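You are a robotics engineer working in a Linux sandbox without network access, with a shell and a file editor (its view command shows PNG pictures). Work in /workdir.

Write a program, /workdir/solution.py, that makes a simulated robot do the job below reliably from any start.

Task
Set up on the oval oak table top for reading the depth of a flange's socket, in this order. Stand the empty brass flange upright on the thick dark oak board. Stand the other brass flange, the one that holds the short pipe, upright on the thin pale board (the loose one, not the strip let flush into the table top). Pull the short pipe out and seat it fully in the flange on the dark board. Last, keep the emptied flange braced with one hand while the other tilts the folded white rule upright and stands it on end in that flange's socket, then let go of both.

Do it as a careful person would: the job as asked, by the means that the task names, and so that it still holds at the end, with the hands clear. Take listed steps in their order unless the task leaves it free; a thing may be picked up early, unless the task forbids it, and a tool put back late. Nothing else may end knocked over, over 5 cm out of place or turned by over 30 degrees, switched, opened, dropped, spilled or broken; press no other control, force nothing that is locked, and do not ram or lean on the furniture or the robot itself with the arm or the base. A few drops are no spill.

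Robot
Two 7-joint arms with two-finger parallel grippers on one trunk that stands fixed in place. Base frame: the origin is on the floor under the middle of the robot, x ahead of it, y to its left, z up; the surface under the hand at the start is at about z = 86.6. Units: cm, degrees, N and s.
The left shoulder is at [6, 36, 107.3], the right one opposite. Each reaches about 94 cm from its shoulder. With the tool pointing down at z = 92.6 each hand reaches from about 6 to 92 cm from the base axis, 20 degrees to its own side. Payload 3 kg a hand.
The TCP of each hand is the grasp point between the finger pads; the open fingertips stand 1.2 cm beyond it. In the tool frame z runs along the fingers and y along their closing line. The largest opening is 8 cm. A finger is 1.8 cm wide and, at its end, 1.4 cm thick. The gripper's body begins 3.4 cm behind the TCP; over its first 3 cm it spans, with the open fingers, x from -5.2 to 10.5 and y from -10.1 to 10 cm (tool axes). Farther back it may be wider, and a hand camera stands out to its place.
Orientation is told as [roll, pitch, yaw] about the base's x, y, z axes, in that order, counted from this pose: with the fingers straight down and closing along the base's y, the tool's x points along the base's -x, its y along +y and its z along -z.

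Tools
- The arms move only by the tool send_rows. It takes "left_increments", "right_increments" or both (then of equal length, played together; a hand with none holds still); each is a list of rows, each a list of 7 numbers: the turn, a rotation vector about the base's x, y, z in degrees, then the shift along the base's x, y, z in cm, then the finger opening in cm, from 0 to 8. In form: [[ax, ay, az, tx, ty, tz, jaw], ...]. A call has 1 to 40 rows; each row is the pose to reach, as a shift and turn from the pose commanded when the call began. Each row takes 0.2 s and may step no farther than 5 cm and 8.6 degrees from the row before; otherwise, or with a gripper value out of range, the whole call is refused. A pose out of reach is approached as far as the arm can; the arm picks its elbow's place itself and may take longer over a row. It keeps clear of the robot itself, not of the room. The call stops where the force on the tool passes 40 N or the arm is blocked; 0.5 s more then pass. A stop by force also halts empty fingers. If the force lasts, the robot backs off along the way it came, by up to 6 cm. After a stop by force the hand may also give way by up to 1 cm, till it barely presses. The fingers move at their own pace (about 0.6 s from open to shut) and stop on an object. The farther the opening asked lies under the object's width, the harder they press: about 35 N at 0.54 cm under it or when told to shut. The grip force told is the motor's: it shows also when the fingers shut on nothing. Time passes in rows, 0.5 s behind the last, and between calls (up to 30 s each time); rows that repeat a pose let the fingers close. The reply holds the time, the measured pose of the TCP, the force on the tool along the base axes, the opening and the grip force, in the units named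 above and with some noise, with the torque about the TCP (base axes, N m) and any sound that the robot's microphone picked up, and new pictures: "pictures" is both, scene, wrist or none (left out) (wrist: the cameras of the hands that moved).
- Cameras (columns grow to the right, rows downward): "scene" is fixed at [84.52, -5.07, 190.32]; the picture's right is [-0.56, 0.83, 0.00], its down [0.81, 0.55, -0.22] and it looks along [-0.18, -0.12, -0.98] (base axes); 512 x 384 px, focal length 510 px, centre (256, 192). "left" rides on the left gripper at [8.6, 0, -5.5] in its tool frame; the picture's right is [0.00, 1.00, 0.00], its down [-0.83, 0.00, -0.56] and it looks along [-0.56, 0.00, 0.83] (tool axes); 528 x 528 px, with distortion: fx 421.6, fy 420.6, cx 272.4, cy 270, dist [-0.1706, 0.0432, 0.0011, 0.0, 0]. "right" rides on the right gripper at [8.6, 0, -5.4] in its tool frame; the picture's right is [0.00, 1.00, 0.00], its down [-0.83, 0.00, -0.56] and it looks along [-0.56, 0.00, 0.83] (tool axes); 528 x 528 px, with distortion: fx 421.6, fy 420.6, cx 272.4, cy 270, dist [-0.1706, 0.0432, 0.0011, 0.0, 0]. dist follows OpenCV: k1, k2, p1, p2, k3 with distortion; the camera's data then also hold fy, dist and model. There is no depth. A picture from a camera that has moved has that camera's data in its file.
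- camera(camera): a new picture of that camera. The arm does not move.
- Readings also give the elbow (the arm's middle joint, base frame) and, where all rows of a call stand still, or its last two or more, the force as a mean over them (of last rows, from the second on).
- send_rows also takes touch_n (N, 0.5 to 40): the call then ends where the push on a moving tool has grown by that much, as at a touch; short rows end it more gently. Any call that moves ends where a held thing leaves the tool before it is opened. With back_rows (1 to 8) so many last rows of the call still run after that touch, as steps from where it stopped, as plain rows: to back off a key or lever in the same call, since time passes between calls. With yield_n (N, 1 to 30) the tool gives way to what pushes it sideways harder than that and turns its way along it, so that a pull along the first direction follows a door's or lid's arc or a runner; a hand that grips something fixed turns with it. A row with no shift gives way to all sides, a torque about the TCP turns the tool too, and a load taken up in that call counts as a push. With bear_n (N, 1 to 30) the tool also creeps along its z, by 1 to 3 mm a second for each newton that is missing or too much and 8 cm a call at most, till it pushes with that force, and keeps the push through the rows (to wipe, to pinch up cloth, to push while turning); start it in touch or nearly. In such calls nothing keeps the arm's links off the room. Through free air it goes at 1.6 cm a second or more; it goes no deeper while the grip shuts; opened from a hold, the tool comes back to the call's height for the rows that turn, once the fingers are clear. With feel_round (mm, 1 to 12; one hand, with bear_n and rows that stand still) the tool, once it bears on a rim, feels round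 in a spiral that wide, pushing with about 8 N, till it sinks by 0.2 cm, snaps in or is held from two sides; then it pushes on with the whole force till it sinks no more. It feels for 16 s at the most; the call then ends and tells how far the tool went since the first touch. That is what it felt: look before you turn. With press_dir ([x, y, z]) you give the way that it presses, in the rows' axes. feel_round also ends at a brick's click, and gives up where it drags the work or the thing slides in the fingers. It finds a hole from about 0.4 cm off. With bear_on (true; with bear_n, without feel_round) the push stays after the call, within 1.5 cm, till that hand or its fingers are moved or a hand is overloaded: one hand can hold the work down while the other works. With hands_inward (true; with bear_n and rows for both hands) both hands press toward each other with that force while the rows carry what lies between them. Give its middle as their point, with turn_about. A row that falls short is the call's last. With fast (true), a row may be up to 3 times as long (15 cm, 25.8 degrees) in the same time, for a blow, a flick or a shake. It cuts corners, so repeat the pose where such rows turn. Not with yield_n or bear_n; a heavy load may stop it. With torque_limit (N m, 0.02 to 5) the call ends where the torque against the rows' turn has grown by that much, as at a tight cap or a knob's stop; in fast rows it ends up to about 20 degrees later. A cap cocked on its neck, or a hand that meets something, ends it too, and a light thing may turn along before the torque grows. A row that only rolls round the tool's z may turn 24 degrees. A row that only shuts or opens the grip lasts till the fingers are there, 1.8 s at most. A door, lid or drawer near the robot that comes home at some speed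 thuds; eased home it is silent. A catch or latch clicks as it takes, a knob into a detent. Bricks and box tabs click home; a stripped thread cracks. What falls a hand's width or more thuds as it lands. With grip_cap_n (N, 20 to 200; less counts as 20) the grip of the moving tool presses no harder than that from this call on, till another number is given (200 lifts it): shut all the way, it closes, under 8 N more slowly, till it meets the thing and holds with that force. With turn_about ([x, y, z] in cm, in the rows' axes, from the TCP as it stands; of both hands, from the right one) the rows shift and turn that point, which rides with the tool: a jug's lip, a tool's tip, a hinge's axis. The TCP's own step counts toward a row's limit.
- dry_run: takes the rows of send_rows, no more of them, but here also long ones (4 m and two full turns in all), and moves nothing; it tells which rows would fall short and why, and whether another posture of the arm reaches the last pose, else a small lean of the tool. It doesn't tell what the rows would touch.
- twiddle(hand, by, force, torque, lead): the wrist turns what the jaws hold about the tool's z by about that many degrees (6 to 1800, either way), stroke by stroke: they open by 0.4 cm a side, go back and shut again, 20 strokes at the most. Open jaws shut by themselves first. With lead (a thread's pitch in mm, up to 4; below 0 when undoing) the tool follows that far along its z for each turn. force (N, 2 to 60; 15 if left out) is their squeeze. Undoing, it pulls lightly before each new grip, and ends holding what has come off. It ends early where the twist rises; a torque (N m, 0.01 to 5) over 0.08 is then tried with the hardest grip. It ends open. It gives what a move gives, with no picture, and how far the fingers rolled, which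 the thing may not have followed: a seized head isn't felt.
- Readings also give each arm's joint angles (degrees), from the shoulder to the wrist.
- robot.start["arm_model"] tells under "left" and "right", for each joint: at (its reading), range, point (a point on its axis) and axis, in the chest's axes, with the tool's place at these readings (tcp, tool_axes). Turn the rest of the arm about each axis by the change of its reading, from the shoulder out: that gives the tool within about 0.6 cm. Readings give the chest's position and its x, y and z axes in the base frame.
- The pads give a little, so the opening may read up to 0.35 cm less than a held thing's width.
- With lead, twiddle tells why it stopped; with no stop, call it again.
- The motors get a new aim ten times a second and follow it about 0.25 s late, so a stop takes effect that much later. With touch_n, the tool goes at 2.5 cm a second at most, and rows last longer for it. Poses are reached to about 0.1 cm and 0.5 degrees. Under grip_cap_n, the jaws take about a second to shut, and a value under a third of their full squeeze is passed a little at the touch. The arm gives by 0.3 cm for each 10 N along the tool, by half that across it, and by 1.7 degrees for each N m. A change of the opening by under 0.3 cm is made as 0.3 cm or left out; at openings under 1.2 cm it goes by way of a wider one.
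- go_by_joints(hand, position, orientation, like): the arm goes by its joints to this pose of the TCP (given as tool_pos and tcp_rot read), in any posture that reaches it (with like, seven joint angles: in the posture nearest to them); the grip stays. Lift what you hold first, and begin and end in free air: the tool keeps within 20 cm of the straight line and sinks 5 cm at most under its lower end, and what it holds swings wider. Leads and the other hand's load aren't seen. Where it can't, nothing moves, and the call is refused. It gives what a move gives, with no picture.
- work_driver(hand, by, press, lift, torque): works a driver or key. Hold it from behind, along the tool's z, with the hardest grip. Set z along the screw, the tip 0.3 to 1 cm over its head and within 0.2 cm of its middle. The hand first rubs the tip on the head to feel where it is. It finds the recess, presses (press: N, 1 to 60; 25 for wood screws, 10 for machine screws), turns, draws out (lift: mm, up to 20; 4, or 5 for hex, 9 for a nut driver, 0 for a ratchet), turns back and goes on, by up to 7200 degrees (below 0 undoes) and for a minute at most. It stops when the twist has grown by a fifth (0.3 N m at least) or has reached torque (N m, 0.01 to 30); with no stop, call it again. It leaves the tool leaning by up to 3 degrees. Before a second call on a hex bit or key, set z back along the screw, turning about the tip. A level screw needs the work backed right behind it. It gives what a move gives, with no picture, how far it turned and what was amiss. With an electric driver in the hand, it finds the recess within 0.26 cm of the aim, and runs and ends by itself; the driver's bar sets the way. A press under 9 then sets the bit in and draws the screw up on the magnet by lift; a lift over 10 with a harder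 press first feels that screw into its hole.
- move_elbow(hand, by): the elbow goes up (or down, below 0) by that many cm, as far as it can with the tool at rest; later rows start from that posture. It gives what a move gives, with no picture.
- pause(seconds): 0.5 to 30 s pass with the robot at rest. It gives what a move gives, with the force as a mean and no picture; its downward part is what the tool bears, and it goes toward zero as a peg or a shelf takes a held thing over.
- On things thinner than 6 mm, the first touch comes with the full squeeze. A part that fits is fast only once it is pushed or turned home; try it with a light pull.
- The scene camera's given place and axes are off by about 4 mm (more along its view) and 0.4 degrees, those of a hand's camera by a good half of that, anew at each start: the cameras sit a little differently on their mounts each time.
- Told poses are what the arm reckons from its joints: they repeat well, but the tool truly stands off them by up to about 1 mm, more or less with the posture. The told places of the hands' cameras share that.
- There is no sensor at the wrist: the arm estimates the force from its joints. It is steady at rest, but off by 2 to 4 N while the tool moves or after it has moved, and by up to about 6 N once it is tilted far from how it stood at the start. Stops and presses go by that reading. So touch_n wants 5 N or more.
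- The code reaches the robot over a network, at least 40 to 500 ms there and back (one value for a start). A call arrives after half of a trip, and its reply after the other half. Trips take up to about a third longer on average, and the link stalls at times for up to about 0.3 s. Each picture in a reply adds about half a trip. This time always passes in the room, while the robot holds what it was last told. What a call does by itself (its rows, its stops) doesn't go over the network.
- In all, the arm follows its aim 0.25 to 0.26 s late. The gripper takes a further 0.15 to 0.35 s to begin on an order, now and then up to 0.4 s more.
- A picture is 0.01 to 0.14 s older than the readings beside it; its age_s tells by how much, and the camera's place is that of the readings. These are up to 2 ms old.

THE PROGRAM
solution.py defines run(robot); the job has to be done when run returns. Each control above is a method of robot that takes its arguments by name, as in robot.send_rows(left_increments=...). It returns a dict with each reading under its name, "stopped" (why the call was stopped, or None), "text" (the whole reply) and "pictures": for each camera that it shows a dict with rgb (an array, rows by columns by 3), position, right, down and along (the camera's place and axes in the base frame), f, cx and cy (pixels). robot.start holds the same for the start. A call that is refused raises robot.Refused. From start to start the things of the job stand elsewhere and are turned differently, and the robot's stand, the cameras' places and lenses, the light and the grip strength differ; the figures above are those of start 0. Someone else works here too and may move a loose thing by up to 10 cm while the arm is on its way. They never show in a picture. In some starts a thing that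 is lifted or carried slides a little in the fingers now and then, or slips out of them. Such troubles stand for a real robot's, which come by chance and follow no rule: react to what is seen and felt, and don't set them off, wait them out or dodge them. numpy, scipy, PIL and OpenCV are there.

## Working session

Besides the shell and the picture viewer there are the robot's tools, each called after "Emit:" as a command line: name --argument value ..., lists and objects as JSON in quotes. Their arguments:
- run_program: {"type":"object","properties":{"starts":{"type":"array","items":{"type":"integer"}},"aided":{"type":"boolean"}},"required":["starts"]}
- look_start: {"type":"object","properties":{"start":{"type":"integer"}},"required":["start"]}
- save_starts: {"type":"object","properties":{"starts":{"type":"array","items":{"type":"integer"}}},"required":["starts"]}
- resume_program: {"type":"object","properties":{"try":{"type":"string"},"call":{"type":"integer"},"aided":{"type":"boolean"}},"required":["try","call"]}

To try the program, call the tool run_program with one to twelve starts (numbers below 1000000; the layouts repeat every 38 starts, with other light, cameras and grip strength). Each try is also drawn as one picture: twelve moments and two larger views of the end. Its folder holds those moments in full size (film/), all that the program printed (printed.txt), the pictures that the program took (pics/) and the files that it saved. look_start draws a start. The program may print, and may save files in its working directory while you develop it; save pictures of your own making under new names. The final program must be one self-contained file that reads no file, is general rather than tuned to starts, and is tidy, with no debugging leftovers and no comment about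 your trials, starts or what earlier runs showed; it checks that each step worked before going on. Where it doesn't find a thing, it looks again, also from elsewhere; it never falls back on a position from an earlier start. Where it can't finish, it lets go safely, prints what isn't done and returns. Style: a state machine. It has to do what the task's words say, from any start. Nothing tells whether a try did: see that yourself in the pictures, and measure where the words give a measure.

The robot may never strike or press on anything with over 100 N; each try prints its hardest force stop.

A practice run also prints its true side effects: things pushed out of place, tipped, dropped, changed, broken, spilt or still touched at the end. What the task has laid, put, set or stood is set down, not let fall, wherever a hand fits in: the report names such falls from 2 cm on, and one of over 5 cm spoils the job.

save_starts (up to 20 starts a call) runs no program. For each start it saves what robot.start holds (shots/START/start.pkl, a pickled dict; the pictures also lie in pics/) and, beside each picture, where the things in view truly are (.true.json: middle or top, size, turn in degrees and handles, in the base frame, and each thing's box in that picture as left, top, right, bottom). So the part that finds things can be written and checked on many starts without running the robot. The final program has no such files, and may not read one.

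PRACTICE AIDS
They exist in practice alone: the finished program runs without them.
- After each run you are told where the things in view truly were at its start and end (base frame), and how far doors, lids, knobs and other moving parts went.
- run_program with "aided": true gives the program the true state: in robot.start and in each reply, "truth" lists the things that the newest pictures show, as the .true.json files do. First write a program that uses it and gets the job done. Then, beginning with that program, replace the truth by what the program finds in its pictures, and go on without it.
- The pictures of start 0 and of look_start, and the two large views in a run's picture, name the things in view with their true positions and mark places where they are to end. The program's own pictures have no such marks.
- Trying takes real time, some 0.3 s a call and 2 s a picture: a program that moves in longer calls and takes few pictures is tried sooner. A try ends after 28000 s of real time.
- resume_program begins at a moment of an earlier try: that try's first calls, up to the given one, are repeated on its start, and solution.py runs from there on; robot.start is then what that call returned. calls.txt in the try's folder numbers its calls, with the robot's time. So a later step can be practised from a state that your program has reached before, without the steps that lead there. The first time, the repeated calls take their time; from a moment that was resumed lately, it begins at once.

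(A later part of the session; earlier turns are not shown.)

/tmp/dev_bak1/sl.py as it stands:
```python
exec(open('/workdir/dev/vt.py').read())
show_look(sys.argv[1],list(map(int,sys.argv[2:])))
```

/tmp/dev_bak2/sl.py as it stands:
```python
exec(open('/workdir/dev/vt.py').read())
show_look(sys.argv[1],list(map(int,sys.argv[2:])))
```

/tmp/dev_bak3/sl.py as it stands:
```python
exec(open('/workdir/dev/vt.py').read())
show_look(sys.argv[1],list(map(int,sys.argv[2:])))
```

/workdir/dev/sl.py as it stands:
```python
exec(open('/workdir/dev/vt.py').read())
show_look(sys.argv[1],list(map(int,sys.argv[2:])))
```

```bash
cd /workdir; export OMP_NUM_THREADS=1 OPENBLAS_NUM_THREADS=1; cat dev/t15.py; cat dev/p4b_eyes.py
```

```text
exec(open('/workdir/dev/vt.py').read())
rec,pics,views,e=load_look(sys.argv[1],int(sys.argv[2]))
oldw=e.weigh; oldf=e.find_again
def weigh(name,guesses,best):
    guesses=list(guesses)
    if name==RULE:
        for g in guesses:
            f,r=oldw(name,[g],None); print('   ',place(g[0]),'->',place(f.belief.things[RULE]),sum(f.matches),len(f.matches),'rank %.1f'%r)
    return oldw(name,guesses,best)
def fa(name,support,ev):
    print(name,sum(support.matches),len(support.matches)); oldf(name,support,ev)
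e.weigh=weigh; e.find_again=fa
e.look(views,rec['hand'],rec['tool'],rec['held'],rec['state']=='survey')
print(rec['truth'][NAMES[RULE]])


# ---------------------------------------------------------------- fitting poses to pictures

CAMERAS = ("scene", "left", "right")
SLOTS = {name: slice(6 * i, 6 * i + 6) for i, name in enumerate([*HALF, *CAMERAS])}

# Standard deviations of poses: three shifts, then three turns.
MOUNTING = {"scene": (0.4, 0.4, 0.6, 0.4, 0.4, 0.4), "left": (0.3, 0.3, 0.4, 0.3, 0.3, 0.3),
            "right": (0.3, 0.3, 0.4, 0.3, 0.3, 0.3)}
REMOUNTING = (0.12, 0.12, 0.2, 0.1, 0.1, 0.1)
ARM_ERROR = (0.08, 0.08, 0.08, 0.08, 0.08, 0.08)
CREEP = (0.025, 0.025, 0.01, 0.02, 0.02, 0.1)
RESTING = (0.8, 0.8, 0.08, 0.15, 0.15, 5.0)
LOOSE = (0.8, 0.8, 0.8, 5.0, 5.0, 5.0)
IN_SOCKET = {PIPE: (0.15, 0.15, 0.05, 1.2, 1.2, 1.0), RULE: (0.5, 0.5, 0.15, 4.0, 4.0, 12.0)}
PINCHED = (0.08, 1.0, 0.08, 1.0, 0.7, 1.0)
STILL_IN_FINGERS = (0.04, 0.02, 0.04, 0.2, 0.4, 0.2)
SLID_IN_FINGERS = (0.3, 0.03, 0.3, 0.4, 2.0, 0.4)


@dataclass
class Belief:
    """Poses of the things and mounting errors of the cameras, with their joint covariance."""
    things: dict
    mounts: dict
    covariance: np.ndarray

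    @classmethod
    def fresh(cls, things):
        """With things at rest at about these poses, and the cameras at about their told places."""
        spread = np.concatenate([RESTING] * len(HALF) + [MOUNTING[camera] for camera in CAMERAS])
        return cls(things, dict.fromkeys(CAMERAS, np.eye(4)), np.diag(spread ** 2))

    def changed(self, change, covariance):
        small = {name: pose(rotation(change[slot][3:]), change[slot][:3]) for name, slot in SLOTS.items()}
        things = {name: pose(axes(small[name]) @ axes(T), place(T) + place(small[name]))
                  for name, T in self.things.items()}
        return Belief(things, {name: T @ small[name] for name, T in self.mounts.items()}, covariance)

    def blurred(self, name, spread):
        """With one thing or camera less sure by this much."""
        covariance = self.covariance.copy()
        covariance[SLOTS[name], SLOTS[name]] += np.diag(np.square(spread))
        return Belief(self.things, self.mounts, covariance)

    def loosened(self, names, spread, frame):
        """With things less sure by joint shifts along and turns about a frame."""
        modes = np.zeros((len(self.covariance), 6))
        for name in names:
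            lever = np.radians(np.cross(axes(frame).T, place(self.things[name]) - place(frame)).T)
            modes[SLOTS[name]] = np.block([[axes(frame), lever], [np.zeros((3, 3)), axes(frame)]]) * spread
        return Belief(self.things, self.mounts, self.covariance + modes @ modes.T)

    def assuming(self, name, T, spread, pivot):
        """With a thing put at this pose, whatever was known of it."""
        covariance = self.covariance.copy()
        covariance[SLOTS[name]], covariance[:, SLOTS[name]] = 0, 0
        belief = Belief({**self.things, name: T}, self.mounts, covariance)
        return belief.blurred(name, CREEP).loosened([name], spread, pose(p=pivot))

    def carrying(self, poses):
        """With things moved to these poses, and what is known of them turned along."""
        turned = np.eye(len(self.covariance))
        for name, T in poses.items():
            turned[SLOTS[name], SLOTS[name]] = np.kron(np.eye(2), axes(T) @ axes(self.things[name]).T)
        return Belief({**self.things, **poses}, self.mounts, turned @ self.covariance @ turned.T)

    def pinching(self, names, tool):
        """With the first of these things pushed to the middle between the fingers, and the rest along."""
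        covariance = self.loosened(names, PINCHED, tool).covariance
        across = np.zeros(len(covariance))
        across[SLOTS[names[0]]][:3] = tool[:3, 1]
        gain = covariance @ across / (across @ covariance @ across + 0.05 ** 2)
        miss = (place(tool) - place(self.things[names[0]])) @ tool[:3, 1]
        return self.changed(gain * miss, covariance - np.outer(gain, across @ covariance))

    def remounted(self, camera, shift):
        """With a camera shifted along its own axes, and its mounting in doubt again."""
        mounts = {**self.mounts, camera: self.mounts[camera] @ pose(p=shift)}
        return Belief(self.things, mounts, self.covariance).blurred(camera, REMOUNTING)

    @property
    def possible(self):
        """The flanges look alike, so a fit may put both at the same place."""
        places = [place(self.things[name]) for name in FLANGES if name in self.things]
        return len(places) < 2 or length(places[0] - places[1]) > 2 * HUB_RADIUS

    def without(self, *names):
        things = {name: T for name, T in self.things.items() if name not in names}
        return Belief(things, self.mounts, self.covariance)

    def swapping(self, one, other):
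        names = {one: other, other: one}
        order = np.r_[tuple(SLOTS[names.get(name, name)] for name in SLOTS)]
        things = {names.get(name, name): T for name, T in self.things.items()}
        return Belief(things, self.mounts, self.covariance[np.ix_(order, order)])


@dataclass
class Fit:
    """A belief, and for each stretch of outline in view its thing and whether it lies on an edge."""
    belief: Belief
    names: tuple = ()
    matches: tuple = ()

    def of(self, name):
        matches = [match for owner, match in zip(self.names, self.matches) if owner == name]
        return Fit(self.belief, (name,) * len(matches), tuple(matches))

    def surplus(self, share):
        return sum(self.matches) - share * len(self.matches)

    @property
    def merit(self):
        """Evidence for the poses if above zero, against them if below."""
        return self.surplus(0.45)

    @property
    def sure(self):
        return self.surplus(0.56) > 1.5

    @property
    def beyond_doubt(self):
        return self.surplus(0.76) > 2.5


def edge_peaks(offsets, strengths):
    """Where each profile has edges, how strong and clear they are, and how wide its steps are."""
    before, at, after = strengths[:, :-2], strengths[:, 1:-1], strengths[:, 2:]
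    step = offsets[:, 1:2] - offsets[:, :1]
    between = np.clip((after - before) / np.maximum(2 * (2 * at - before - after), 1e-6), -1, 1)
    at = at * ((at >= before) & (at > after))
    clear = at ** 2 / (at ** 2 + 0.03 ** 2 + (2 * np.quantile(strengths, 0.3, 1, keepdims=True)) ** 2)
    return offsets[:, 1:-1] + between * step, at, clear, step


def measure_outline(name, belief, view, coarseness):
    """The edges in a picture near a thing's outline, and how that outline moves with the belief."""
    T = belief.things[name]
    view.pose = view.told @ belief.mounts[view.camera]
    profiles = view.edge_profiles(name, T, belief.things.items(), coarseness, 6)
    if profiles is None:
        return None
    points, across, offsets, strengths = profiles
    J = np.zeros((len(points), len(belief.covariance)))
    J[:, SLOTS[name]] = np.c_[across, np.radians(np.cross(points - place(T), across))]
    J[:, SLOTS[view.camera]] = -np.c_[across @ axes(view.pose),
                                      np.radians(np.cross(points - view.eye, across)) @ axes(view.pose)]
    return np.full(len(J), name), J, *edge_peaks(offsets, strengths)


def fit_outlines(names, belief, views):
    """Pull the outlines of things onto the edges in the pictures, from coarse to fine."""
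    information = np.linalg.inv(belief.covariance)
    change, fit = np.zeros(len(information)), Fit(belief)
    for coarseness in (0.2, 0.13, 0.08, 0.05, 0.035):
        parts = [measure_outline(name, fit.belief, view, coarseness) for name in names for view in views]
        if not any(parts):
            continue
        owners, J, misses, strength, clear, step = (np.concatenate(part) for part in zip(*filter(None, parts)))
        targets = misses + (J @ change)[:, None]
        plausible = 2.5 * np.sqrt(dot(J @ belief.covariance, J))[:, None] + 1.5 * step
        trust, rows = clear / (1 + (targets / plausible) ** 4), np.arange(len(J))
        for width in (4, 2.5, 1.5, 1.5):
            weights = trust / (1 + (misses / (width * step)) ** 2) ** 2
            peak = np.argmax(weights * np.sqrt(strength), 1)
            weight = (weights / (2 * (step ** 2 + 0.05 ** 2)))[rows, peak]
            covariance = np.linalg.inv(information + J.T * weight @ J)
            change = covariance @ (J.T * weight @ targets[rows, peak])
            misses = targets - (J @ change)[:, None]
        matches = ((np.abs(misses) < 1.2 * step + 0.03) & (clear > 0.3)).any(1)
        fit = Fit(belief.changed(change, covariance), tuple(owners), tuple(matches))
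    for view in views if PIPE in names else ():
        dark = view.pipe_mouth(fit.belief.things[PIPE], fit.belief.things.items())
        fit = Fit(fit.belief, fit.names + (PIPE,) * len(dark), fit.matches + tuple(dark))
    return fit


def best_fit(names, options, views, best=None):
    """The best fit from several beliefs, each with a handicap, and its rank."""
    for belief, handicap in options:
        fit = fit_outlines(names, belief, views)
        if best is None or (fit.merit - handicap > best[1] and fit.belief.possible):
            best = fit, fit.merit - handicap
    return best


# ---------------------------------------------------------------- searching for a thing

# Lightness, warmth and greenness of each thing against the table top: from, to.
BRASS = (-1.3, 0.12, 0.07), (0.3, 1.6, 0.6)
TINTS = {SPARE: BRASS, HOLDER: BRASS, PIPE: BRASS,
         DARK: ((-0.9, 0.12, -0.04), (-0.18, 0.6, 0.1)),
         PALE: ((-0.3, -0.06, -0.02), (0.12, 0.12, 0.06)),
         RULE: ((-0.55, -0.35, -0.06), (0.25, -0.04, 0.05))}
CLIPPING = np.array([0.08, 0.2, 0.03])      # by so much an overexposed table top may read too low
RULE_COLOUR_SPREAD = (0.4, 0.09, 0.1)

WITHIN_REACH = grid(np.arange(44, 114, 0.8), np.arange(-62, 22, 0.8))
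TABLE_PATCH = grid(np.arange(64, 100, 2.0), np.arange(-44, 10, 2.0), (TABLE_Z,))


def attitudes(name, fallen):
    """The way in which a thing usually rests, or the other ways in which a fall may leave it."""
    if name in BOARDS:
        table = [] if fallen else grid(np.arange(0, 180, 5), (0,), (0,))
    elif name == RULE:
        table = grid(np.arange(0, 180, 3), (90,), (90 * fallen,))
        if fallen:
            table = [*table, *grid(np.arange(0, 360, 5), (68, 76, 84), (0, 90))]
    elif not fallen:
        table = [(0, 0, 0), *(grid(np.arange(0, 180, 6), (90,), (0,)) if name == PIPE else [])]
    else:
        tilts = (58, 70, 81) if name == PIPE else (8, 18, 28, 40, 115)
        table = grid(np.arange(0, 360, 12), tilts, (0,))
    return [turn(Z, heading) @ turn(Y, tilt) @ turn(Z, roll) for heading, tilt, roll in table]


def resting_poses(name, R, places, things):
    """Poses of a thing in one attitude over many places, let down onto the table or a board."""
    points = SKIN[name] @ R.T
    heights = np.full(len(places), TABLE_Z - points[:, 2].min())
    for board in BOARDS:
        if board in things and name not in BOARDS:
            T = things[board]
            near = length(places - place(T)[:2]) < length(HALF[board]) + length(HALF[name])
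            local = (places[near, None] + points[:, :2] - place(T)[:2]) @ T[:2, :2]
            over = (np.abs(local) < HALF[board][:2] - 0.8).all(-1)
            tops = np.where(over, T[2, 3] + HALF[board][2] - points[:, 2], 0).max(-1)
            heights[near] = np.maximum(heights[near], tops)
    return pose(R, np.c_[places, heights])


def settled(name, T, things):
    """The pose in which a thing comes to rest from about this pose, and its spread."""
    for flange in FLANGES if name in IN_SOCKET else ():
        if flange in things and in_socket(name, T, things[flange]):
            return shifted(T, (seat(name, flange, things[flange])[2, 3] - T[2, 3]) * Z), IN_SOCKET[name]
    faces = np.array([Z, -Z, X, -X, Y, -Y] if name not in STACKS else [Z, -Z]) @ axes(T).T
    top = faces[np.argmax(faces[:, 2])]
    goal = unit(top * [1, 1, 0]) if name == PIPE and top[2] < 0.7 else Z
    return resting_poses(name, turn_between(top, goal) @ axes(T), place(T)[None, :2], things)[0], RESTING


class Search:
    """Scores very many poses of one thing by its colour and by the edges round it."""

    def __init__(self, name, belief, views):
        self.name, self.things, self.maps = name, belief.things, []
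        for view in views:
            view.pose = view.told @ belief.mounts[view.camera]
            free = view.cover([thing for thing in self.things.items() if thing[0] not in BOARDS])
            pixels, shown = self.visible(view, free, TABLE_PATCH)
            if shown.sum() < 60:
                continue
            table = view.sample(pixels[shown], 1.5)
            table = np.median(table[table[:, 0] >= np.median(table[:, 0])], 0)
            slack = CLIPPING * min(1, 2.5 * view.clipped[tuple(pixels[shown].T[::-1])].mean())
            blur = 0.3 / np.median(view.pixel_size(TABLE_PATCH[shown]))
            colours = cv2.GaussianBlur(view.colours, (0, 0), blur) - table
            tinted = [((colours > low) & (colours < high + slack)).all(-1)
                      for low, high in (TINTS[name], TINTS[PALE])]
            self.maps.append((view, free, colours, tinted))

    @staticmethod
    def visible(view, free, points):
        pixels, inside = view.project(points)
        pixels = np.rint(pixels).astype(int)
        cells = pixels // COARSE
        return pixels, inside & (free[cells[..., 1], cells[..., 0]] > length(points - view.eye))

    def share_of_tint(self, points, table=False):
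        """How many of each set of points show the thing's colour, or that of the table top."""
        right, count = 0, 0
        for view, free, _, tinted in self.maps:
            pixels, shown = self.visible(view, free, points)
            right = right + (shown & tinted[table][pixels[..., 1], pixels[..., 0]]).sum(-1)
            count = count + shown.sum(-1)
        return right / (count + 0.5)

    def edge_score(self, points, across):
        total, count = 0, 0
        for view, free, colours, _ in self.maps:
            pixels, shown = self.visible(view, free, np.stack([points - 0.45 * across, points + 0.45 * across]))
            one, other = colours[pixels[..., 1], pixels[..., 0]]
            full = 0.06 if self.name == PALE else 0.2
            total = total + (shown.all(0) * np.minimum(length(one - other) / full, 1)).sum(-1)
            count = count + shown.all(0).sum(-1)
        return total / (count + 0.4 * points.shape[-2])

    def best(self, places, fallen, count):
        """The most promising poses that differ from each other."""
        if not self.maps:
            return []
        feet = np.c_[places, np.full(len(places), TABLE_Z)][:, None]
        around = np.concatenate([ring(5, 0, 8), ring(12, 0, 14)])
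        places = places[(self.share_of_tint(feet + grid((-1, 0, 1), (-1, 0, 1), (1, 3, 5))) > 0.1)
                        & (self.share_of_tint(feet + around, table=True) > 0.15)]
        probes = 0.6 * SKIN[self.name][::max(1, len(SKIN[self.name]) // 7)]
        poses, scores = [np.zeros((0, 4, 4))], [np.zeros(0)]
        for R in attitudes(self.name, fallen):
            T = resting_poses(self.name, R, places, self.things)
            tint = self.share_of_tint(apply(T, probes))
            T, tint = T[tint > 0.45], tint[tint > 0.45]
            points, across, facing = OUTLINES[self.name].seen_from(100 * Z, pose(R), 0.2)
            points, across = points[facing.all(1)].mean(1), across[facing.all(1)].mean(1)
            score = np.minimum(tint, 0.8) * self.edge_score(place(T)[:, None] + points, across)
            top = np.argsort(-score)[:200]
            poses.append(T[top])
            scores.append(score[top])
        poses, scores, chosen = np.concatenate(poses), np.concatenate(scores), []
        ends = apply(poses, HALF[self.name] * ([X, -X] if self.name in BOARDS else [Z, -Z]))
        while len(chosen) < count and scores.max(initial=0) > 0:
            i = np.argmax(scores)
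            chosen.append(poses[i])
            apart = np.minimum(length(ends - ends[i]).max(1), length(ends - ends[i, ::-1]).max(1))
            scores[apart < (3.0 if self.name in BOARDS else 1.3)] = 0
        return chosen


# ---------------------------------------------------------------- keeping track of the things

class Eyes:
    """Keeps the belief up to date with new pictures, and searches for what is not where it was."""

    def __init__(self):
        self.belief = Belief.fresh({})
        self.views = []
        self.handled = set()      # things that have been in a hand, and so may have fallen
        self.unsettled = set()    # things that have left the hand and not been seen since

    def took_hold(self, names, tool):
        self.belief = self.belief.pinching(names, tool)

    def left_hand(self, poses):
        """Take note that things have been put down, or have fallen, at about these poses."""
        self.belief.things.update(poses)
        self.handled.update(poses)
        self.unsettled.update(poses)

    def look(self, views, hand, tool, held, everywhere=False):
        """Take in new pictures; `held` are the expected poses of what the hand carries.

        Poses are kept as this hand's arm reckons them, so its errors count as a shift of the room.
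        """
        self.views = views
        if not self.belief.things:
            self.align_cameras()
        standing = [name for name in self.belief.things if name not in held]
        self.belief = self.belief.carrying(held).loosened(standing, ARM_ERROR, tool)
        for name in standing:
            self.belief = self.belief.blurred(name, CREEP)
        for view in views:
            share = 0.1 if view.camera == hand else 1.0
            self.belief = self.belief.blurred(view.camera, share * np.array(ARM_ERROR))
        fit = self.refine([name for name in standing if name not in self.unsettled], hand)
        if held:
            self.find_in_fingers(held, tool)
        for name in (SPARE, HOLDER, DARK, PIPE, PALE, RULE):
            if name not in held and self.in_doubt(name, fit):
                self.find_again(name, fit.of(name), everywhere)
        things = self.belief.things
        if everywhere and RULE in things and abs(things[RULE][2, 2]) < 0.1:
            self.place_rule()
        if not self.handled and {SPARE, PIPE} <= set(things) and in_socket(PIPE, things[PIPE], things[SPARE]):
            self.belief = self.belief.swapping(SPARE, HOLDER)

    def align_cameras(self):
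        """Find the things that stand out, and by them the scene camera's error, which one fit may miss."""
        shifts = grid((0, -1.2, 1.2), (0, -1.2, 1.2), (0,))
        for name in (SPARE, HOLDER, DARK):
            self.find_again(name, Fit(self.belief), everywhere=True)
            fresh = Belief.fresh(self.belief.things)
            options = [(fresh.remounted("scene", shift), 1.5 * length(shift)) for shift in shifts]
            self.belief = best_fit(list(fresh.things), options, self.views)[0].belief

    def refine(self, names, hand):
        """Fit the known things together, allowing for the hand's camera to sit otherwise than thought."""
        options = [(self.belief, 0)] + [(self.belief.remounted(hand, z * Z), 3) for z in (-0.25, 0.25)]
        fit, _ = best_fit(names, options, self.views)
        self.belief = fit.belief
        return fit

    def in_doubt(self, name, fit):
        """Whether a thing is missing, or enough of it is in view and does not fit well."""
        things = self.belief.things
        if name not in things or name in self.unsettled:
            return True
        if name in BOARDS and any(fit.of(flange).sure and stands_on(flange, things[flange], name, things[name])
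                                  for flange in FLANGES):
            return False
        return not fit.of(name).sure and len(fit.of(name).matches) >= 10

    def socket_guesses(self, name):
        for flange in [flange for flange in FLANGES if flange in self.belief.things]:
            floor = self.belief.things[flange] @ pose(p=(FLANGE_HEIGHT / 2 - SOCKET_DEPTH) * Z)
            if name == PIPE:
                yield floor @ pose(p=HALF[name] * Z), IN_SOCKET[name], 0
            elif name == RULE and name in self.handled:
                for heading, x, y in grid(range(0, 180, 30), (-12, 0, 12), (-8, 0, 8)):
                    lean = pose(turn(Z, heading) @ rotation([x, y, 0]))
                    yield floor @ lean @ pose(p=HALF[name] * Z), IN_SOCKET[name], 2

    def wedged_guesses(self):
        """Poses of the pipe if it has got stuck on its way into a socket."""
        for flange in [flange for flange in FLANGES if flange in self.belief.things]:
            for tilt, depth in ((0, 0.0), (0, 2.0), (0, 4.0), (7, 2.5), (14, 1.3), (22, 0.8), (32, 0.5)):
                for heading in range(0, 360, 30) if tilt else (0,):
                    foot = pose(turn(Z, heading) @ turn(Y, tilt), (FLANGE_HEIGHT / 2 - depth) * Z)
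                    yield self.belief.things[flange] @ foot @ pose(p=HALF[PIPE] * Z), LOOSE, 5

    def guesses(self, name, last, wide, everywhere):
        """Poses to try, with their spread and a handicap, in rounds from likely to unlikely."""
        areas, others = [WITHIN_REACH] * everywhere, self.belief.without(name)
        if last is not None:
            areas.insert(0, WITHIN_REACH[length(WITHIN_REACH - place(last)[:2]) < 14])
            yield [(*settled(name, last, others.things), 0), *[(last, LOOSE, 6)] * (name in self.handled)]
        yield self.socket_guesses(name)
        if name == PIPE and name in self.handled:
            yield self.wedged_guesses()
        for area in areas if wide else ():
            search = Search(name, others, self.views)
            yield [(T, RESTING, 2) for T in search.best(area, False, 8)]
            if name in self.handled:
                yield [(T, LOOSE, 6) for T in search.best(area, True, 10)]

    def weigh(self, name, guesses, best):
        options = []
        for T, spread, handicap in guesses:
            pivot = foot_of(name, T) if spread is IN_SOCKET.get(name) else place(T)
            options.append((self.belief.assuming(name, T, spread, pivot), handicap))
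        return best_fit([name], options, self.views, best)

    def find_again(self, name, support, everywhere):
        """Weigh other poses of a thing against the support for its last one; forget it if none fits."""
        kept = Fit(self.belief, support.names, support.matches)
        best = kept, kept.merit + 2 * bool(kept.matches)
        for guesses in self.guesses(name, self.belief.things.get(name), kept.merit <= 0, everywhere):
            best = self.weigh(name, guesses, best)
            if best[0].beyond_doubt:
                break
        if best[0].sure:
            self.belief = best[0].belief
            self.unsettled.discard(name)
        elif kept.merit < -4:
            self.belief = self.belief.without(name)

    def find_in_fingers(self, held, tool):
        """Allow for a held thing to have slid or swung in the fingers."""
        motions = [(pose(p=-slide * Z), 4 + slide) for slide in (0, 0.6, 1.2, 1.8, 2.4, 3.0)]
        motions += [(tool @ pose(turn(Y, swing)) @ inverse(tool), 5) for swing in (-5, 5)]
        if RULE in held:
            motions += [(pose(p=slide * held[RULE][:3, 2]), 7) for slide in (-6, -4, -2, 2, 4, 6)]
            motions += [(tool @ pose(turn(Y, swing)) @ inverse(tool), 6) for swing in (-18, -11, 11, 18)]
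        options = [(self.belief.loosened(held, STILL_IN_FINGERS, tool), 0)]
        for motion, handicap in motions:
            moved = self.belief.carrying({name: motion @ self.belief.things[name] for name in held})
            options.append((moved.loosened(held, SLID_IN_FINGERS, tool), handicap))
        fit, _ = best_fit(list(held), options, self.views)
        self.belief = fit.belief if fit.merit > 1 else options[0][0]

    def rule_slide(self):
        """How far the lying rule is off along its length, told by where its colour begins and ends."""
        T, half = self.belief.things[RULE], HALF[RULE][2]
        along, slides = np.arange(-24, 24.1, 0.5), np.arange(-12, 12.1, 0.5)
        others, alike = self.belief.without(RULE, *BOARDS).things.items(), np.zeros(len(along))
        for view in self.views:
            colours, shown = view.spots(apply(T, along[:, None] * Z), others, -0.2,
                                        blur=0.3 / view.pixel_size(place(T)))
            own = colours[shown & (np.abs(along) < half)]
            if len(own) > 14:
                unlike = length((colours - np.median(own, 0)) / RULE_COLOUR_SPREAD)
                alike += shown * np.clip(2 - 2 * unlike, -1, 1)
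        scores = (np.abs(along - slides[:, None]) < half) @ alike - 0.5 * np.abs(slides) - 4 * (slides != 0)
        return slides[np.argmax(scores)]

    def place_rule(self):
        """Try places close to the lying rule's, since its long edges and its marks fit in several."""
        T = self.belief.things[RULE] @ pose(p=self.rule_slide() * Z)
        offsets = grid((0, -1.2, 1.2), (0, -0.45, 0.45)) @ [T[:3, 2], np.cross(Z, T[:3, 2])]
        fit, _ = self.weigh(RULE, [(shifted(T, offset), RESTING, length(offset)) for offset in offsets], None)
        if fit.sure:
            self.belief = fit.belief

    def zero_end(self):
        """The direction of the end at which the lying rule's scale begins, told by its dark band of marks."""
        T, lighter = self.belief.things[RULE], 0.0
        up = np.sign(T[2, 0])
        spots = grid((HALF[RULE][0] * up,), (0.62 * up,), np.linspace(-9, 9, 12))
        points = apply(T, np.stack([spots, spots * [1, -1, 1]]))
        for view in self.views:
            (one, other), shown = view.spots(points, self.belief.things.items(), 0.3)
            lighter += (one - other)[shown.all(0), 0].sum()
        return -np.sign(lighter) * T[:3, 2]
```

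```bash
cd /workdir; export OMP_NUM_THREADS=1 OPENBLAS_NUM_THREADS=1; python3 dev/t15.py 024_start308 12; python3 dev/sl.py 024_start308 11 12
```

```text
folded rule 6 14
    [ 60.48 -18.26  92.1 ] -> [ 60.4  -18.24  92.1 ] 9 14 rank 2.7
    [ 62.4  -26.8   95.76] -> [ 62.45 -26.5   95.76] 15 23 rank 2.7
    [ 62.4 -26.8  92.1] -> [ 62.36 -26.73  92.1 ] 10 22 rank -1.9
    [ 59.2 -21.2  92.1] -> [ 59.45 -20.86  92.1 ] 12 17 rank 2.3
    [ 61.6  -20.4   93.21] -> [ 61.52 -20.02  93.21] 5 15 rank -3.8
    [ 61.6 -23.6  92.1] -> [ 61.28 -23.49  92.1 ] 10 19 rank -0.6
    [ 60.  -22.   92.1] -> [ 59.69 -21.82  92.1 ] 13 17 rank 3.3
    [ 61.6 -25.2  92.1] -> [ 61.23 -25.64  92.1 ] 16 23 rank 3.7
    [ 63.2  -19.6   93.21] -> [ 63.13 -19.83  93.21] 7 14 rank -1.3
{'name': 'folding rule', 'centre': [60.7, -18.2, 92.1], 'size': [23.5, 1.7, 3.4], 'yaw': -77.0, 'tilt': 0, 'foot_top_z': [90.4, 93.8]}
```

```bash
cd /workdir; cat dev/p5_body.py dev/p6_job.py
```

```text
# ---------------------------------------------------------------- moving the arms

SIDES = ("left", "right")


def other_side(side):
    return SIDES[1 - SIDES.index(side)]


class Body:
    """The robot's latest readings, and its moves in terms of poses."""

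    def __init__(self, robot):
        self.robot = robot
        self.reading = robot.start
        self.arms = {side: Arm(side, robot.start) for side in SIDES}
        self.jaw = dict.fromkeys(SIDES, 8.0)

    def tool(self, side):
        return from_told(self.reading[f"{side}_tool_pos"], self.reading[f"{side}_tcp_rot"])

    def posture(self, side):
        return np.array(self.reading[f"{side}_joint angles"], float)

    def width(self, side):
        return self.reading[f"{side}_width"]

    def balls(self, side):
        return self.arms[side].balls(self.posture(side), self.width(side))

    def holds(self, side, width=None):
        """Whether the fingers press on something, of this width if one is given."""
        fits = self.width(side) > 0.5 if width is None else abs(self.width(side) - width) < 0.45
        return fits and self.reading[f"{side}_grasp_force"] > 8

    def call(self, control, **arguments):
        """Use a control of the robot; returns why it stopped early, if it did."""
        try:
            self.reading = getattr(self.robot, control)(**arguments)
        except self.robot.Refused as refusal:
            raise Trouble(f"{control} was refused: {refusal}") from refusal
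        return self.reading["stopped"]

    def follow(self, side, keys, step=3.0, angle_step=7.0, **options):
        """Move the tool straight through key poses; returns why it stopped early, if it did."""
        keys = [self.tool(side)] + list(keys)
        path = np.concatenate([leg(a, b, step, angle_step, eased=True) for a, b in zip(keys, keys[1:])])
        while len(path):
            spin, shift = difference(self.tool(side), path[:40])
            count = min([len(spin), *np.flatnonzero(length(spin) > 150)])
            rows = np.c_[spin, shift, np.full(len(spin), self.jaw[side])][:count]
            stopped = self.call("send_rows", **{f"{side}_increments": rows.tolist()}, **options)
            if stopped:
                return stopped
            path = path[count:]
        return None

    def go(self, side, keys, **options):
        """Like follow, for moves that have to arrive."""
        stopped = self.follow(side, keys, **options)
        if stopped:
            raise Trouble(f"the {side} hand {stopped}")
        spin, shift = difference(self.tool(side), keys[-1])
        if length(shift) > 0.8 or length(spin) > 3:
            raise Trouble(f"the {side} hand fell short by {length(shift):.1f} cm")

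    def stand_still(self, sides, rows, **options):
        increments = {f"{side}_increments": [[0.0] * 6 + [self.jaw[side]]] * rows for side in sides}
        return self.call("send_rows", **increments, **options)

    def set_jaw(self, side, jaw):
        self.jaw[side] = jaw
        self.stand_still([side], 2)

    def swing(self, side, goal):
        """Go to a posture by the joints, in pieces that stay close to the straight joint path."""
        start = self.posture(side)
        span = np.abs(goal - start) / [35, 35, 50, 45, 80, 60, 130]
        pieces = math.ceil(span.max() - 0.02)
        for k in range(1, pieces + 1):
            q = start + (goal - start) * k / pieces
            position, orientation = to_told(self.arms[side].chain(q)[0])
            stopped = self.call("go_by_joints", hand=side, position=position,
                                orientation=orientation, like=q.tolist())
            if stopped:
                raise Trouble(f"the {side} arm {stopped}")

    def views(self, sides):
        """New pictures from the scene camera and from these hands."""
        self.stand_still(sides, 1, pictures="both")
        balls = [np.concatenate(part) for part in zip(*map(self.balls, SIDES))]
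        return [View(camera, picture, balls) for camera, picture in self.reading["pictures"].items()]


# ---------------------------------------------------------------- the job

TRIES_PER_STEP = 9
TRIES_TO_SEAT = 4
EASY = 9.5            # a plan that costs less than this is good enough
PULL = 4.0            # a flange that is out of reach is drawn nearer by this much at a time
MOVED = 1.2           # a thing that is this far from where it was calls for a new plan

# From where the hands overlook the table: place, heading and tilt of the fingers.
# They wait at the first pair, and use the others to look for what is missing.
LOOKOUTS = [{"left": ((56, 25, 124), -58, 14), "right": ((57, -31, 130), 12, -6)},
            {"left": ((70, 24, 126), -85, 6), "right": ((68, -48, 126), 42, -6)},
            {"left": ((48, 30, 128), -30, 8), "right": ((62, -16, 127), -20, -4)}]


class Job:
    """The state machine. Each state is a method that returns the name of the next state."""

    def __init__(self, robot):
        self.body = Body(robot)
        self.eyes = Eyes()
        self.lookouts = [{side: self.posture_for(side, *spot[side]) for side in SIDES} for spot in LOOKOUTS]
        self.tries = dict.fromkeys(STEPS, 0)
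        self.inland = None        # places well inside the table's edge
        self.name = self.base = self.grips = self.plan = self.brace_plan = None
        self.hand = "right"       # the hand that does the step
        self.braced = False       # whether the other hand has taken hold of the flange
        self.planned = {}         # where things were when the plan was made
        self.load = {}            # what the hand carries: poses in the tool frame
        self.trail = []           # poses that the carried thing has passed
        self.setbacks = 0         # since the thing was picked up

    def run(self):
        state = "survey"
        while state != "end":
            try:
                state = getattr(self, state)()
            except Trouble as trouble:
                print(f"{state}: {trouble}")
                self.setbacks += 1
                state = "report" if self.setbacks > 9 else "recover"

    # ---- seeing

    @property
    def world(self):
        return self.eyes.belief.things

    def look(self, *sides, everywhere=False):
        """Look with the scene camera and these hands, and with a hand that carries something."""
        hand = self.hand if self.load or self.hand in sides else sides[0]
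        views, tool = self.body.views({hand, *sides}), self.body.tool(hand)
        if self.load:
            self.check_grip()
        self.eyes.look(views, hand, tool, self.load_poses(), everywhere)
        self.load = {name: inverse(tool) @ self.world[name] for name in self.load}

    def sees(self, *names):
        return set(names) <= set(self.world) - self.eyes.unsettled

    def changes(self):
        """Things that are lost or no longer where the plan has them."""
        return [name for name, T in self.planned.items() if name not in self.load
                and (name not in self.world or displacement(name, T, self.world[name]) > MOVED)]

    def open_steps(self):
        return [(name, base) for name, base in STEPS
                if not (self.sees(name, base) and stands_on(name, self.world[name], base, self.world[base]))]

    # ---- planning

    def posture_for(self, side, position, heading, tilt):
        arm = self.body.arms[side]
        q, _ = arm.solve(pose(tool_axes(heading, tilt, 0), position)[None])
        return q[np.argmin(arm.strain(q))]

    def room(self, side, *postures):
        """What one arm has to avoid, with the other one where it is or in these postures."""
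        other = other_side(side)
        if not postures:
            return Room(self.world.items(), self.body.balls(other))
        centres, radii = self.body.arms[other].balls(np.array(postures), 8.0)
        return Room(self.world.items(), (np.concatenate(centres), np.tile(radii, len(postures))))

    def riders(self):
        """What stands in the thing of this step and goes along with it."""
        return [name for name in (PIPE, RULE) if self.name in FLANGES and name in self.world
                and in_socket(name, self.world[name], self.world[self.name])]

    def goal(self):
        room = self.room(self.hand).without(self.name, *self.riders())
        return find_seat(room, self.name, self.base, self.world[self.base])

    def routes(self, room, T, lift, goal):
        yaws = np.arange(-270, 271, 30.0) if tilt_of(T) > 45 else np.arange(-75, 76, 15.0)
        rise = HEADROOM + SOCKET_DEPTH * (self.base in FLANGES)
        return find_routes(room, self.name, T, goal, rise, lift, yaws, self.inland.mean(0))

    def plan_carry(self, room):
        """The best way to take the step's thing and bring it to its place, or None."""
        T, arm = self.world[self.name], self.body.arms[self.hand]
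        first, rest = room.without(*self.riders()).at_first(), room.without(self.name, *self.riders())
        socketed = self.name not in FLANGES and any(in_socket(self.name, T, self.world[f]) for f in FLANGES)
        plans = []
        for end in [T] if self.name in FLANGES else [end for end in (T, T @ UPSIDE_DOWN) if end[2, 2] > -0.5]:
            lift = (SOCKET_DEPTH + HEADROOM) * end[:3, 2] if socketed else HEADROOM * Z
            reaches = find_reaches(arm, first, self.name, end, self.grips)
            plan = find_carry(arm, rest, reaches, self.routes(rest, end, lift, self.goal()), self.grips.width)
            if plan:
                plan.cost += 6 * (self.name == RULE and end[:3, 2] @ self.eyes.zero_end() > 0.5)
                plans.append(plan)
        return min(plans, key=lambda plan: plan.cost, default=None)

    def plan_braces(self, *gone):
        """Ways for the other hand to hold the flange, from different sides, the best first."""
        side = other_side(self.hand)
        arm, room = self.body.arms[side], self.room(side, self.lookouts[0][self.hand]).without(*gone)
        reaches = find_reaches(arm, room, self.base, self.world[self.base], brace_grips())
        headings = np.array([unit((reach.thing @ reach.grip)[:3, 2] * [1, 1, 0]) for reach in reaches])
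        chosen = []
        for i in np.argsort([reach.cost - 2 * arm.mirror * way[1] for reach, way in zip(reaches, headings)]):
            if all(headings[i] @ headings[k] < 0.9 for k in chosen):
                chosen.append(i)
        return [reaches[i] for i in chosen[:4]]

    def plan_step(self):
        """The best carry, the brace that goes with it, and whether the rule is fetched before bracing."""
        waiting = self.room(self.hand, self.lookouts[0][other_side(self.hand)])
        if self.name != RULE:
            return self.plan_carry(waiting), None, False
        best, lowest = (None, None, False), np.inf
        for rank, pair in enumerate(itertools.zip_longest(self.plan_braces(), self.plan_braces(RULE))):
            for brace, fetch in zip(pair, (False, True)):
                if brace is None or lowest < EASY + 3 * rank:
                    continue
                room = self.room(self.hand, brace.posture, *[brace.perch] * fetch)
                plan = self.plan_carry(Room(room.things, room.other_arm, fetch and waiting.other_arm))
                if plan and plan.cost + 2 * fetch < lowest:
                    best, lowest = (plan, brace, fetch), plan.cost + 2 * fetch
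        return best

    def plan_pull(self):
        """A touch on the flange's plate, and a short free way along which to draw it."""
        T, arm = self.world[self.name], self.body.arms[self.hand]
        room, touches = self.room(self.hand).without(*self.riders()), plate_touches()
        reaches = find_reaches(arm, room, self.name, T, touches)
        for aside in (0, 25, -25, 50, -50):
            pull = -PULL * turn(Z, arm.heading_to(place(T)) + aside) @ X
            plate = apply(shifted(T, pull), ring(PLATE_RADIUS, 0, 24) * [1, 1, 0] - 2.4 * Z)
            ends = find_reaches(arm, room, self.name, shifted(T, pull), touches)
            for reach in reaches if room.without(self.name).gap(plate) > 0.6 else ():
                if any(np.allclose(reach.grip, end.grip) for end in ends):
                    return reach, pull
        raise Trouble(f"no way found to move the {self.name}")

    def plan_from_here(self, goal):
        """A new route for what the hand already carries, or None."""
        T, arm = self.load_poses()[self.name], self.body.arms[self.hand]
        rest, posture = self.room(self.hand).without(*self.load), self.body.posture(self.hand)
        reach = Reach(T, inverse(self.load[self.name]), posture, posture, 0.0)
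        return find_carry(arm, rest, [reach], self.routes(rest, T, 0.1 * Z, goal), self.grips.width)

    def way_to_table(self):
        """Key poses that stand the load on a free part of the table."""
        gaps = np.min([distance_to(name, T, self.inland) for name, T in self.world.items()], 0)
        for i in np.argsort(-gaps):
            plan = gaps[i] > 4 and self.plan_from_here(self.inland[i] + HALF[self.name][2] * Z)
            if plan:
                return list(plan.keys[1:])
        raise Trouble(f"no place found for the {self.name}")

    def way_back(self):
        """Key poses that take the load back along the way it came."""
        here = place(self.load_poses()[self.name])
        passed = 2 + np.argmin([length(place(key) - here) for key in self.trail[1:]])
        return self.trail[:passed][::-1]

    # ---- moving

    @property
    def fetching(self):
        return self.name == RULE and not self.braced

    def travel(self, side, goal):
        start = self.body.posture(side)
        if np.abs(goal - start).max() > 8:
            for posture in find_way(self.body.arms[side], self.room(side), start, goal, 8.0):
                self.body.swing(side, posture)

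    def come_near(self, side, reach, jaw):
        """Bring the open hand to where it sees the thing along its fingers."""
        self.travel(side, reach.perch)
        self.body.jaw[side] = jaw
        self.body.go(side, [way_out(reach.thing @ reach.grip)[1]])
        self.look(side)

    def reach_in(self, side, name, reach):
        """Bring the fingers to a thing, and make sure that it is still there."""
        def aim():
            if name in self.changes():
                raise Trouble(f"the {name} is not where it was")
            self.world[name] = likest(name, self.world[name], reach.thing)
            return self.world[name] @ reach.grip

        tool = aim()
        self.body.go(side, [way_out(tool)[1], tool], step=0.6, touch_n=12)
        self.look(side)
        if length(place(aim()) - place(self.body.tool(side))) > 0.25:
            self.body.go(side, [aim()], step=0.4, touch_n=12)

    def take_hold(self, side, names, reach, width):
        """Close the fingers on the first of these things; the others stand in it."""
        self.reach_in(side, names[0], reach)
        self.body.set_jaw(side, 0.0)
        if not self.body.holds(side, width):
            raise Trouble(f"the {side} fingers closed to {self.body.width(side):.1f} cm")
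        self.eyes.took_hold([name for name in names if name in self.world], self.body.tool(side))

    def let_go(self, side, jaw):
        self.body.set_jaw(side, jaw)
        self.body.follow(side, [way_out(self.body.tool(side))[1]], step=1.5)

    def rise(self, side):
        tool = self.body.tool(side)
        if place(tool)[2] < PERCH_Z - 1:
            self.body.follow(side, [shifted(tool, (PERCH_Z - place(tool)[2]) * Z)])

    def load_poses(self):
        tool = self.body.tool(self.hand)
        return {name: tool @ T for name, T in self.load.items()}

    def check_grip(self):
        if not self.body.holds(self.hand, self.grips.width):
            raise Trouble(f"the {self.name} has slipped")

    def move_load(self, keys, **options):
        self.body.go(self.hand, [key @ inverse(self.load[self.name]) for key in keys], **options)
        self.check_grip()

    def sink(self, depth):
        """Lower the hand till it touches, by this much at most; returns whether it touched."""
        goal = shifted(self.body.tool(self.hand), -depth * Z)
        return bool(self.body.follow(self.hand, [goal], step=0.4, touch_n=7))

    def height_over(self, T):
        return place(self.load_poses()[self.name])[2] - place(T)[2]

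    def lower_to(self, T, feel):
        """Lower the load till it stands at T; with `feel`, search for the socket if it meets the rim."""
        touched = self.sink(self.height_over(T) + 2.5)
        self.check_grip()
        if feel and touched and self.height_over(T) > 1.5:
            self.body.stand_still([self.hand], 2, bear_n=9, feel_round=3, press_dir=[0, 0, -1])
            self.check_grip()
            if self.height_over(T) < SOCKET_DEPTH - 0.6:
                touched = self.sink(max(self.height_over(T), 0) + 2.5)
        return touched

    def drop_load(self):
        self.eyes.left_hand(self.load_poses())
        self.load, self.trail = {}, []

    # ---- states

    def survey(self):
        """Find all things, with the arms out of the way."""
        for lookout in self.lookouts:
            for side in SIDES:
                self.travel(side, lookout[side])
            self.look(*SIDES, everywhere=True)
            if self.sees(*HALF):
                break
        else:
            return "finish"
        if self.inland is None:
            self.inland = np.linspace(*[foot_of(name, self.world[name]) for name in FLANGES], 7)
        return "choose"

    def choose(self):
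        """Take the first step that is not done, and plan it for either hand."""
        open_steps = self.open_steps()
        if not open_steps or self.tries[open_steps[0]] >= TRIES_PER_STEP:
            return "finish"
        self.name, self.base = open_steps[0]
        self.tries[open_steps[0]] += 1
        self.planned, self.setbacks, self.braced = dict(self.world), 0, False
        if self.name == RULE:
            self.grips = rule_grips(flat=abs(self.world[RULE][2, 1]) > 0.7)
        else:
            self.grips = pipe_grips() if self.name == PIPE else flange_grips(bool(self.riders()))
        for self.hand in ("right", "left"):
            self.plan, self.brace_plan, fetch = self.plan_step()
            if self.plan and self.brace_plan and not fetch:
                self.travel(self.hand, self.lookouts[0][self.hand])
                return "brace"
            if self.plan:
                self.travel(other_side(self.hand), self.lookouts[0][other_side(self.hand)])
                return "approach"
        if self.name in FLANGES and tilt_of(self.world[self.name]) < 3:
            return "draw_near"
        raise Trouble(f"no way found to move the {self.name}")

    def draw_near(self):
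        """Slide a flange that is out of reach toward the robot, with the fingertips on its plate."""
        self.hand = "right"
        reach, pull = self.plan_pull()
        self.come_near(self.hand, reach, 0.0)
        self.reach_in(self.hand, self.name, reach)
        if not self.sink(1.5):
            raise Trouble(f"the fingers missed the plate of the {self.name}")
        self.body.follow(self.hand, [shifted(self.body.tool(self.hand), pull)], step=0.25,
                         bear_n=18, press_dir=[0, 0, -1])
        self.eyes.left_hand({name: shifted(self.world[name], pull) for name in (self.name, *self.riders())})
        return "recover"

    def brace(self):
        helper = other_side(self.hand)
        self.come_near(helper, self.brace_plan, 8.0)
        self.take_hold(helper, [self.base], self.brace_plan, 2 * HUB_RADIUS)
        self.braced = True
        return "carry" if self.load else "approach"

    def approach(self):
        self.come_near(self.hand, self.plan.reach, self.grips.jaw)
        if self.changes():
            raise Trouble(f"the {self.changes()[0]} is not where it was")
        return "grasp"

    def grasp(self):
        self.take_hold(self.hand, [self.name, *self.riders()], self.plan.reach, self.grips.width)
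        tool = self.body.tool(self.hand)
        self.load = {name: inverse(tool) @ self.world[name] for name in (self.name, *self.riders())}
        self.trail = [self.world[self.name]]
        return "lift"

    def lift(self):
        keys, grip = self.plan.keys, self.load[self.name]
        self.trail.append(shifted(self.trail[0], place(keys[1]) - place(keys[0])))
        self.move_load(self.trail[-1:], step=1.0)
        self.look(self.hand)
        if self.name in FLANGES and length(place(inverse(self.load[self.name])) - place(inverse(grip))) > 1.4:
            return "put_back"
        return "reroute" if self.changes() else "carry"

    def reroute(self):
        self.setbacks += 1
        self.plan = self.sees(self.base) and not self.fetching and self.plan_from_here(self.goal())
        self.planned = dict(self.world)
        return "carry" if self.plan and self.setbacks < 6 else "put_back"

    def carry(self):
        """Follow the route; the rule goes only as far as it stays flat till its flange is braced."""
        if self.braced and not self.body.holds(other_side(self.hand), 2 * HUB_RADIUS):
            raise Trouble(f"the {self.base} is no longer braced")
        keys = list(self.plan.keys[2:4] if self.fetching else self.plan.keys[2:-1])
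        self.plan.keys = self.plan.keys[len(keys):]
        self.trail += keys
        self.move_load(keys, step=2.0, angle_step=5.0)
        self.look(*SIDES)
        return "reroute" if self.changes() else "brace" if self.fetching else "set_down"

    def set_down(self):
        """Line the load up over its place, and lower it by touch."""
        socket = self.base in FLANGES
        for attempt in range(TRIES_TO_SEAT):
            for clearance in (SOCKET_DEPTH + 1.0, SOCKET_DEPTH + 0.6) if socket else (HEADROOM,):
                goal = pose(upright(self.load_poses()[self.name]), self.goal())
                self.move_load([shifted(goal, clearance * Z)], step=1.0)
                if clearance > SOCKET_DEPTH + 0.8:
                    self.look(*SIDES if self.brace_plan else [self.hand])
                if self.changes():
                    return "reroute"
            touched = self.lower_to(goal, feel=socket and attempt > 0)
            if not touched or abs(self.height_over(goal)) > 0.6:
                self.look(*SIDES)
            if touched and self.height_over(goal) < (3.0 if self.name == RULE else 0.9):
                return "release"
            rise = max(clearance + 0.5 - self.height_over(goal), 1)
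            self.move_load([shifted(self.load_poses()[self.name], rise * Z)], step=1.0)
            self.look(*SIDES)
            if self.changes():
                return "reroute"
        return "put_back"

    def put_back(self):
        """Set the load down, to grasp it anew. The pipe is safer on the table than on a socket's rim."""
        *keys, end = self.way_to_table() if self.name == PIPE else self.way_back()
        self.move_load(keys, step=2.0, angle_step=5.0)
        self.lower_to(end, feel=False)
        return "release"

    def release(self):
        self.drop_load()
        self.let_go(self.hand, self.grips.jaw)
        self.look(self.hand)
        self.rise(self.hand)
        helper = other_side(self.hand)
        if self.brace_plan:
            self.let_go(helper, 8.0)
            self.rise(helper)
        return "choose" if self.sees(*HALF) and self.name in FLANGES else "survey"

    def recover(self):
        """Go on with what is still held well; otherwise free both hands without dropping anything."""
        self.body.call("pause", seconds=1.5)
        if self.load and self.body.holds(self.hand, self.grips.width) and self.setbacks < 8:
            self.look(*SIDES)
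            return "put_back" if self.setbacks > 2 or len(self.trail) < 3 else "reroute"
        for side in (self.hand, other_side(self.hand)):
            if self.body.holds(side):
                if side == self.hand and self.load:
                    self.sink(place(self.body.tool(side))[2] - TABLE_Z - 1.4)
                self.body.set_jaw(side, min(8.0, self.body.width(side) + 1.6))
            if side == self.hand:
                self.drop_load()
            tool = self.body.tool(side)
            if place(tool)[2] < PERCH_Z - 1:
                self.body.follow(side, way_out(shifted(tool, 1.5 * Z))[:2], step=1.0)
                self.rise(side)
            self.body.set_jaw(side, 8.0)
        self.brace_plan = None
        return "survey"

    def finish(self):
        for side in SIDES:
            self.travel(side, self.lookouts[0][side])
        return "report"

    def report(self):
        open_steps = self.open_steps()
        for name, base in open_steps:
            print(f"Not done: the {name} is not seen standing {'in' if base in FLANGES else 'on'} the {base}.")
        if not open_steps:
            print("All four steps are done.")
        return "end"


def run(robot):
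    Job(robot).run()
```

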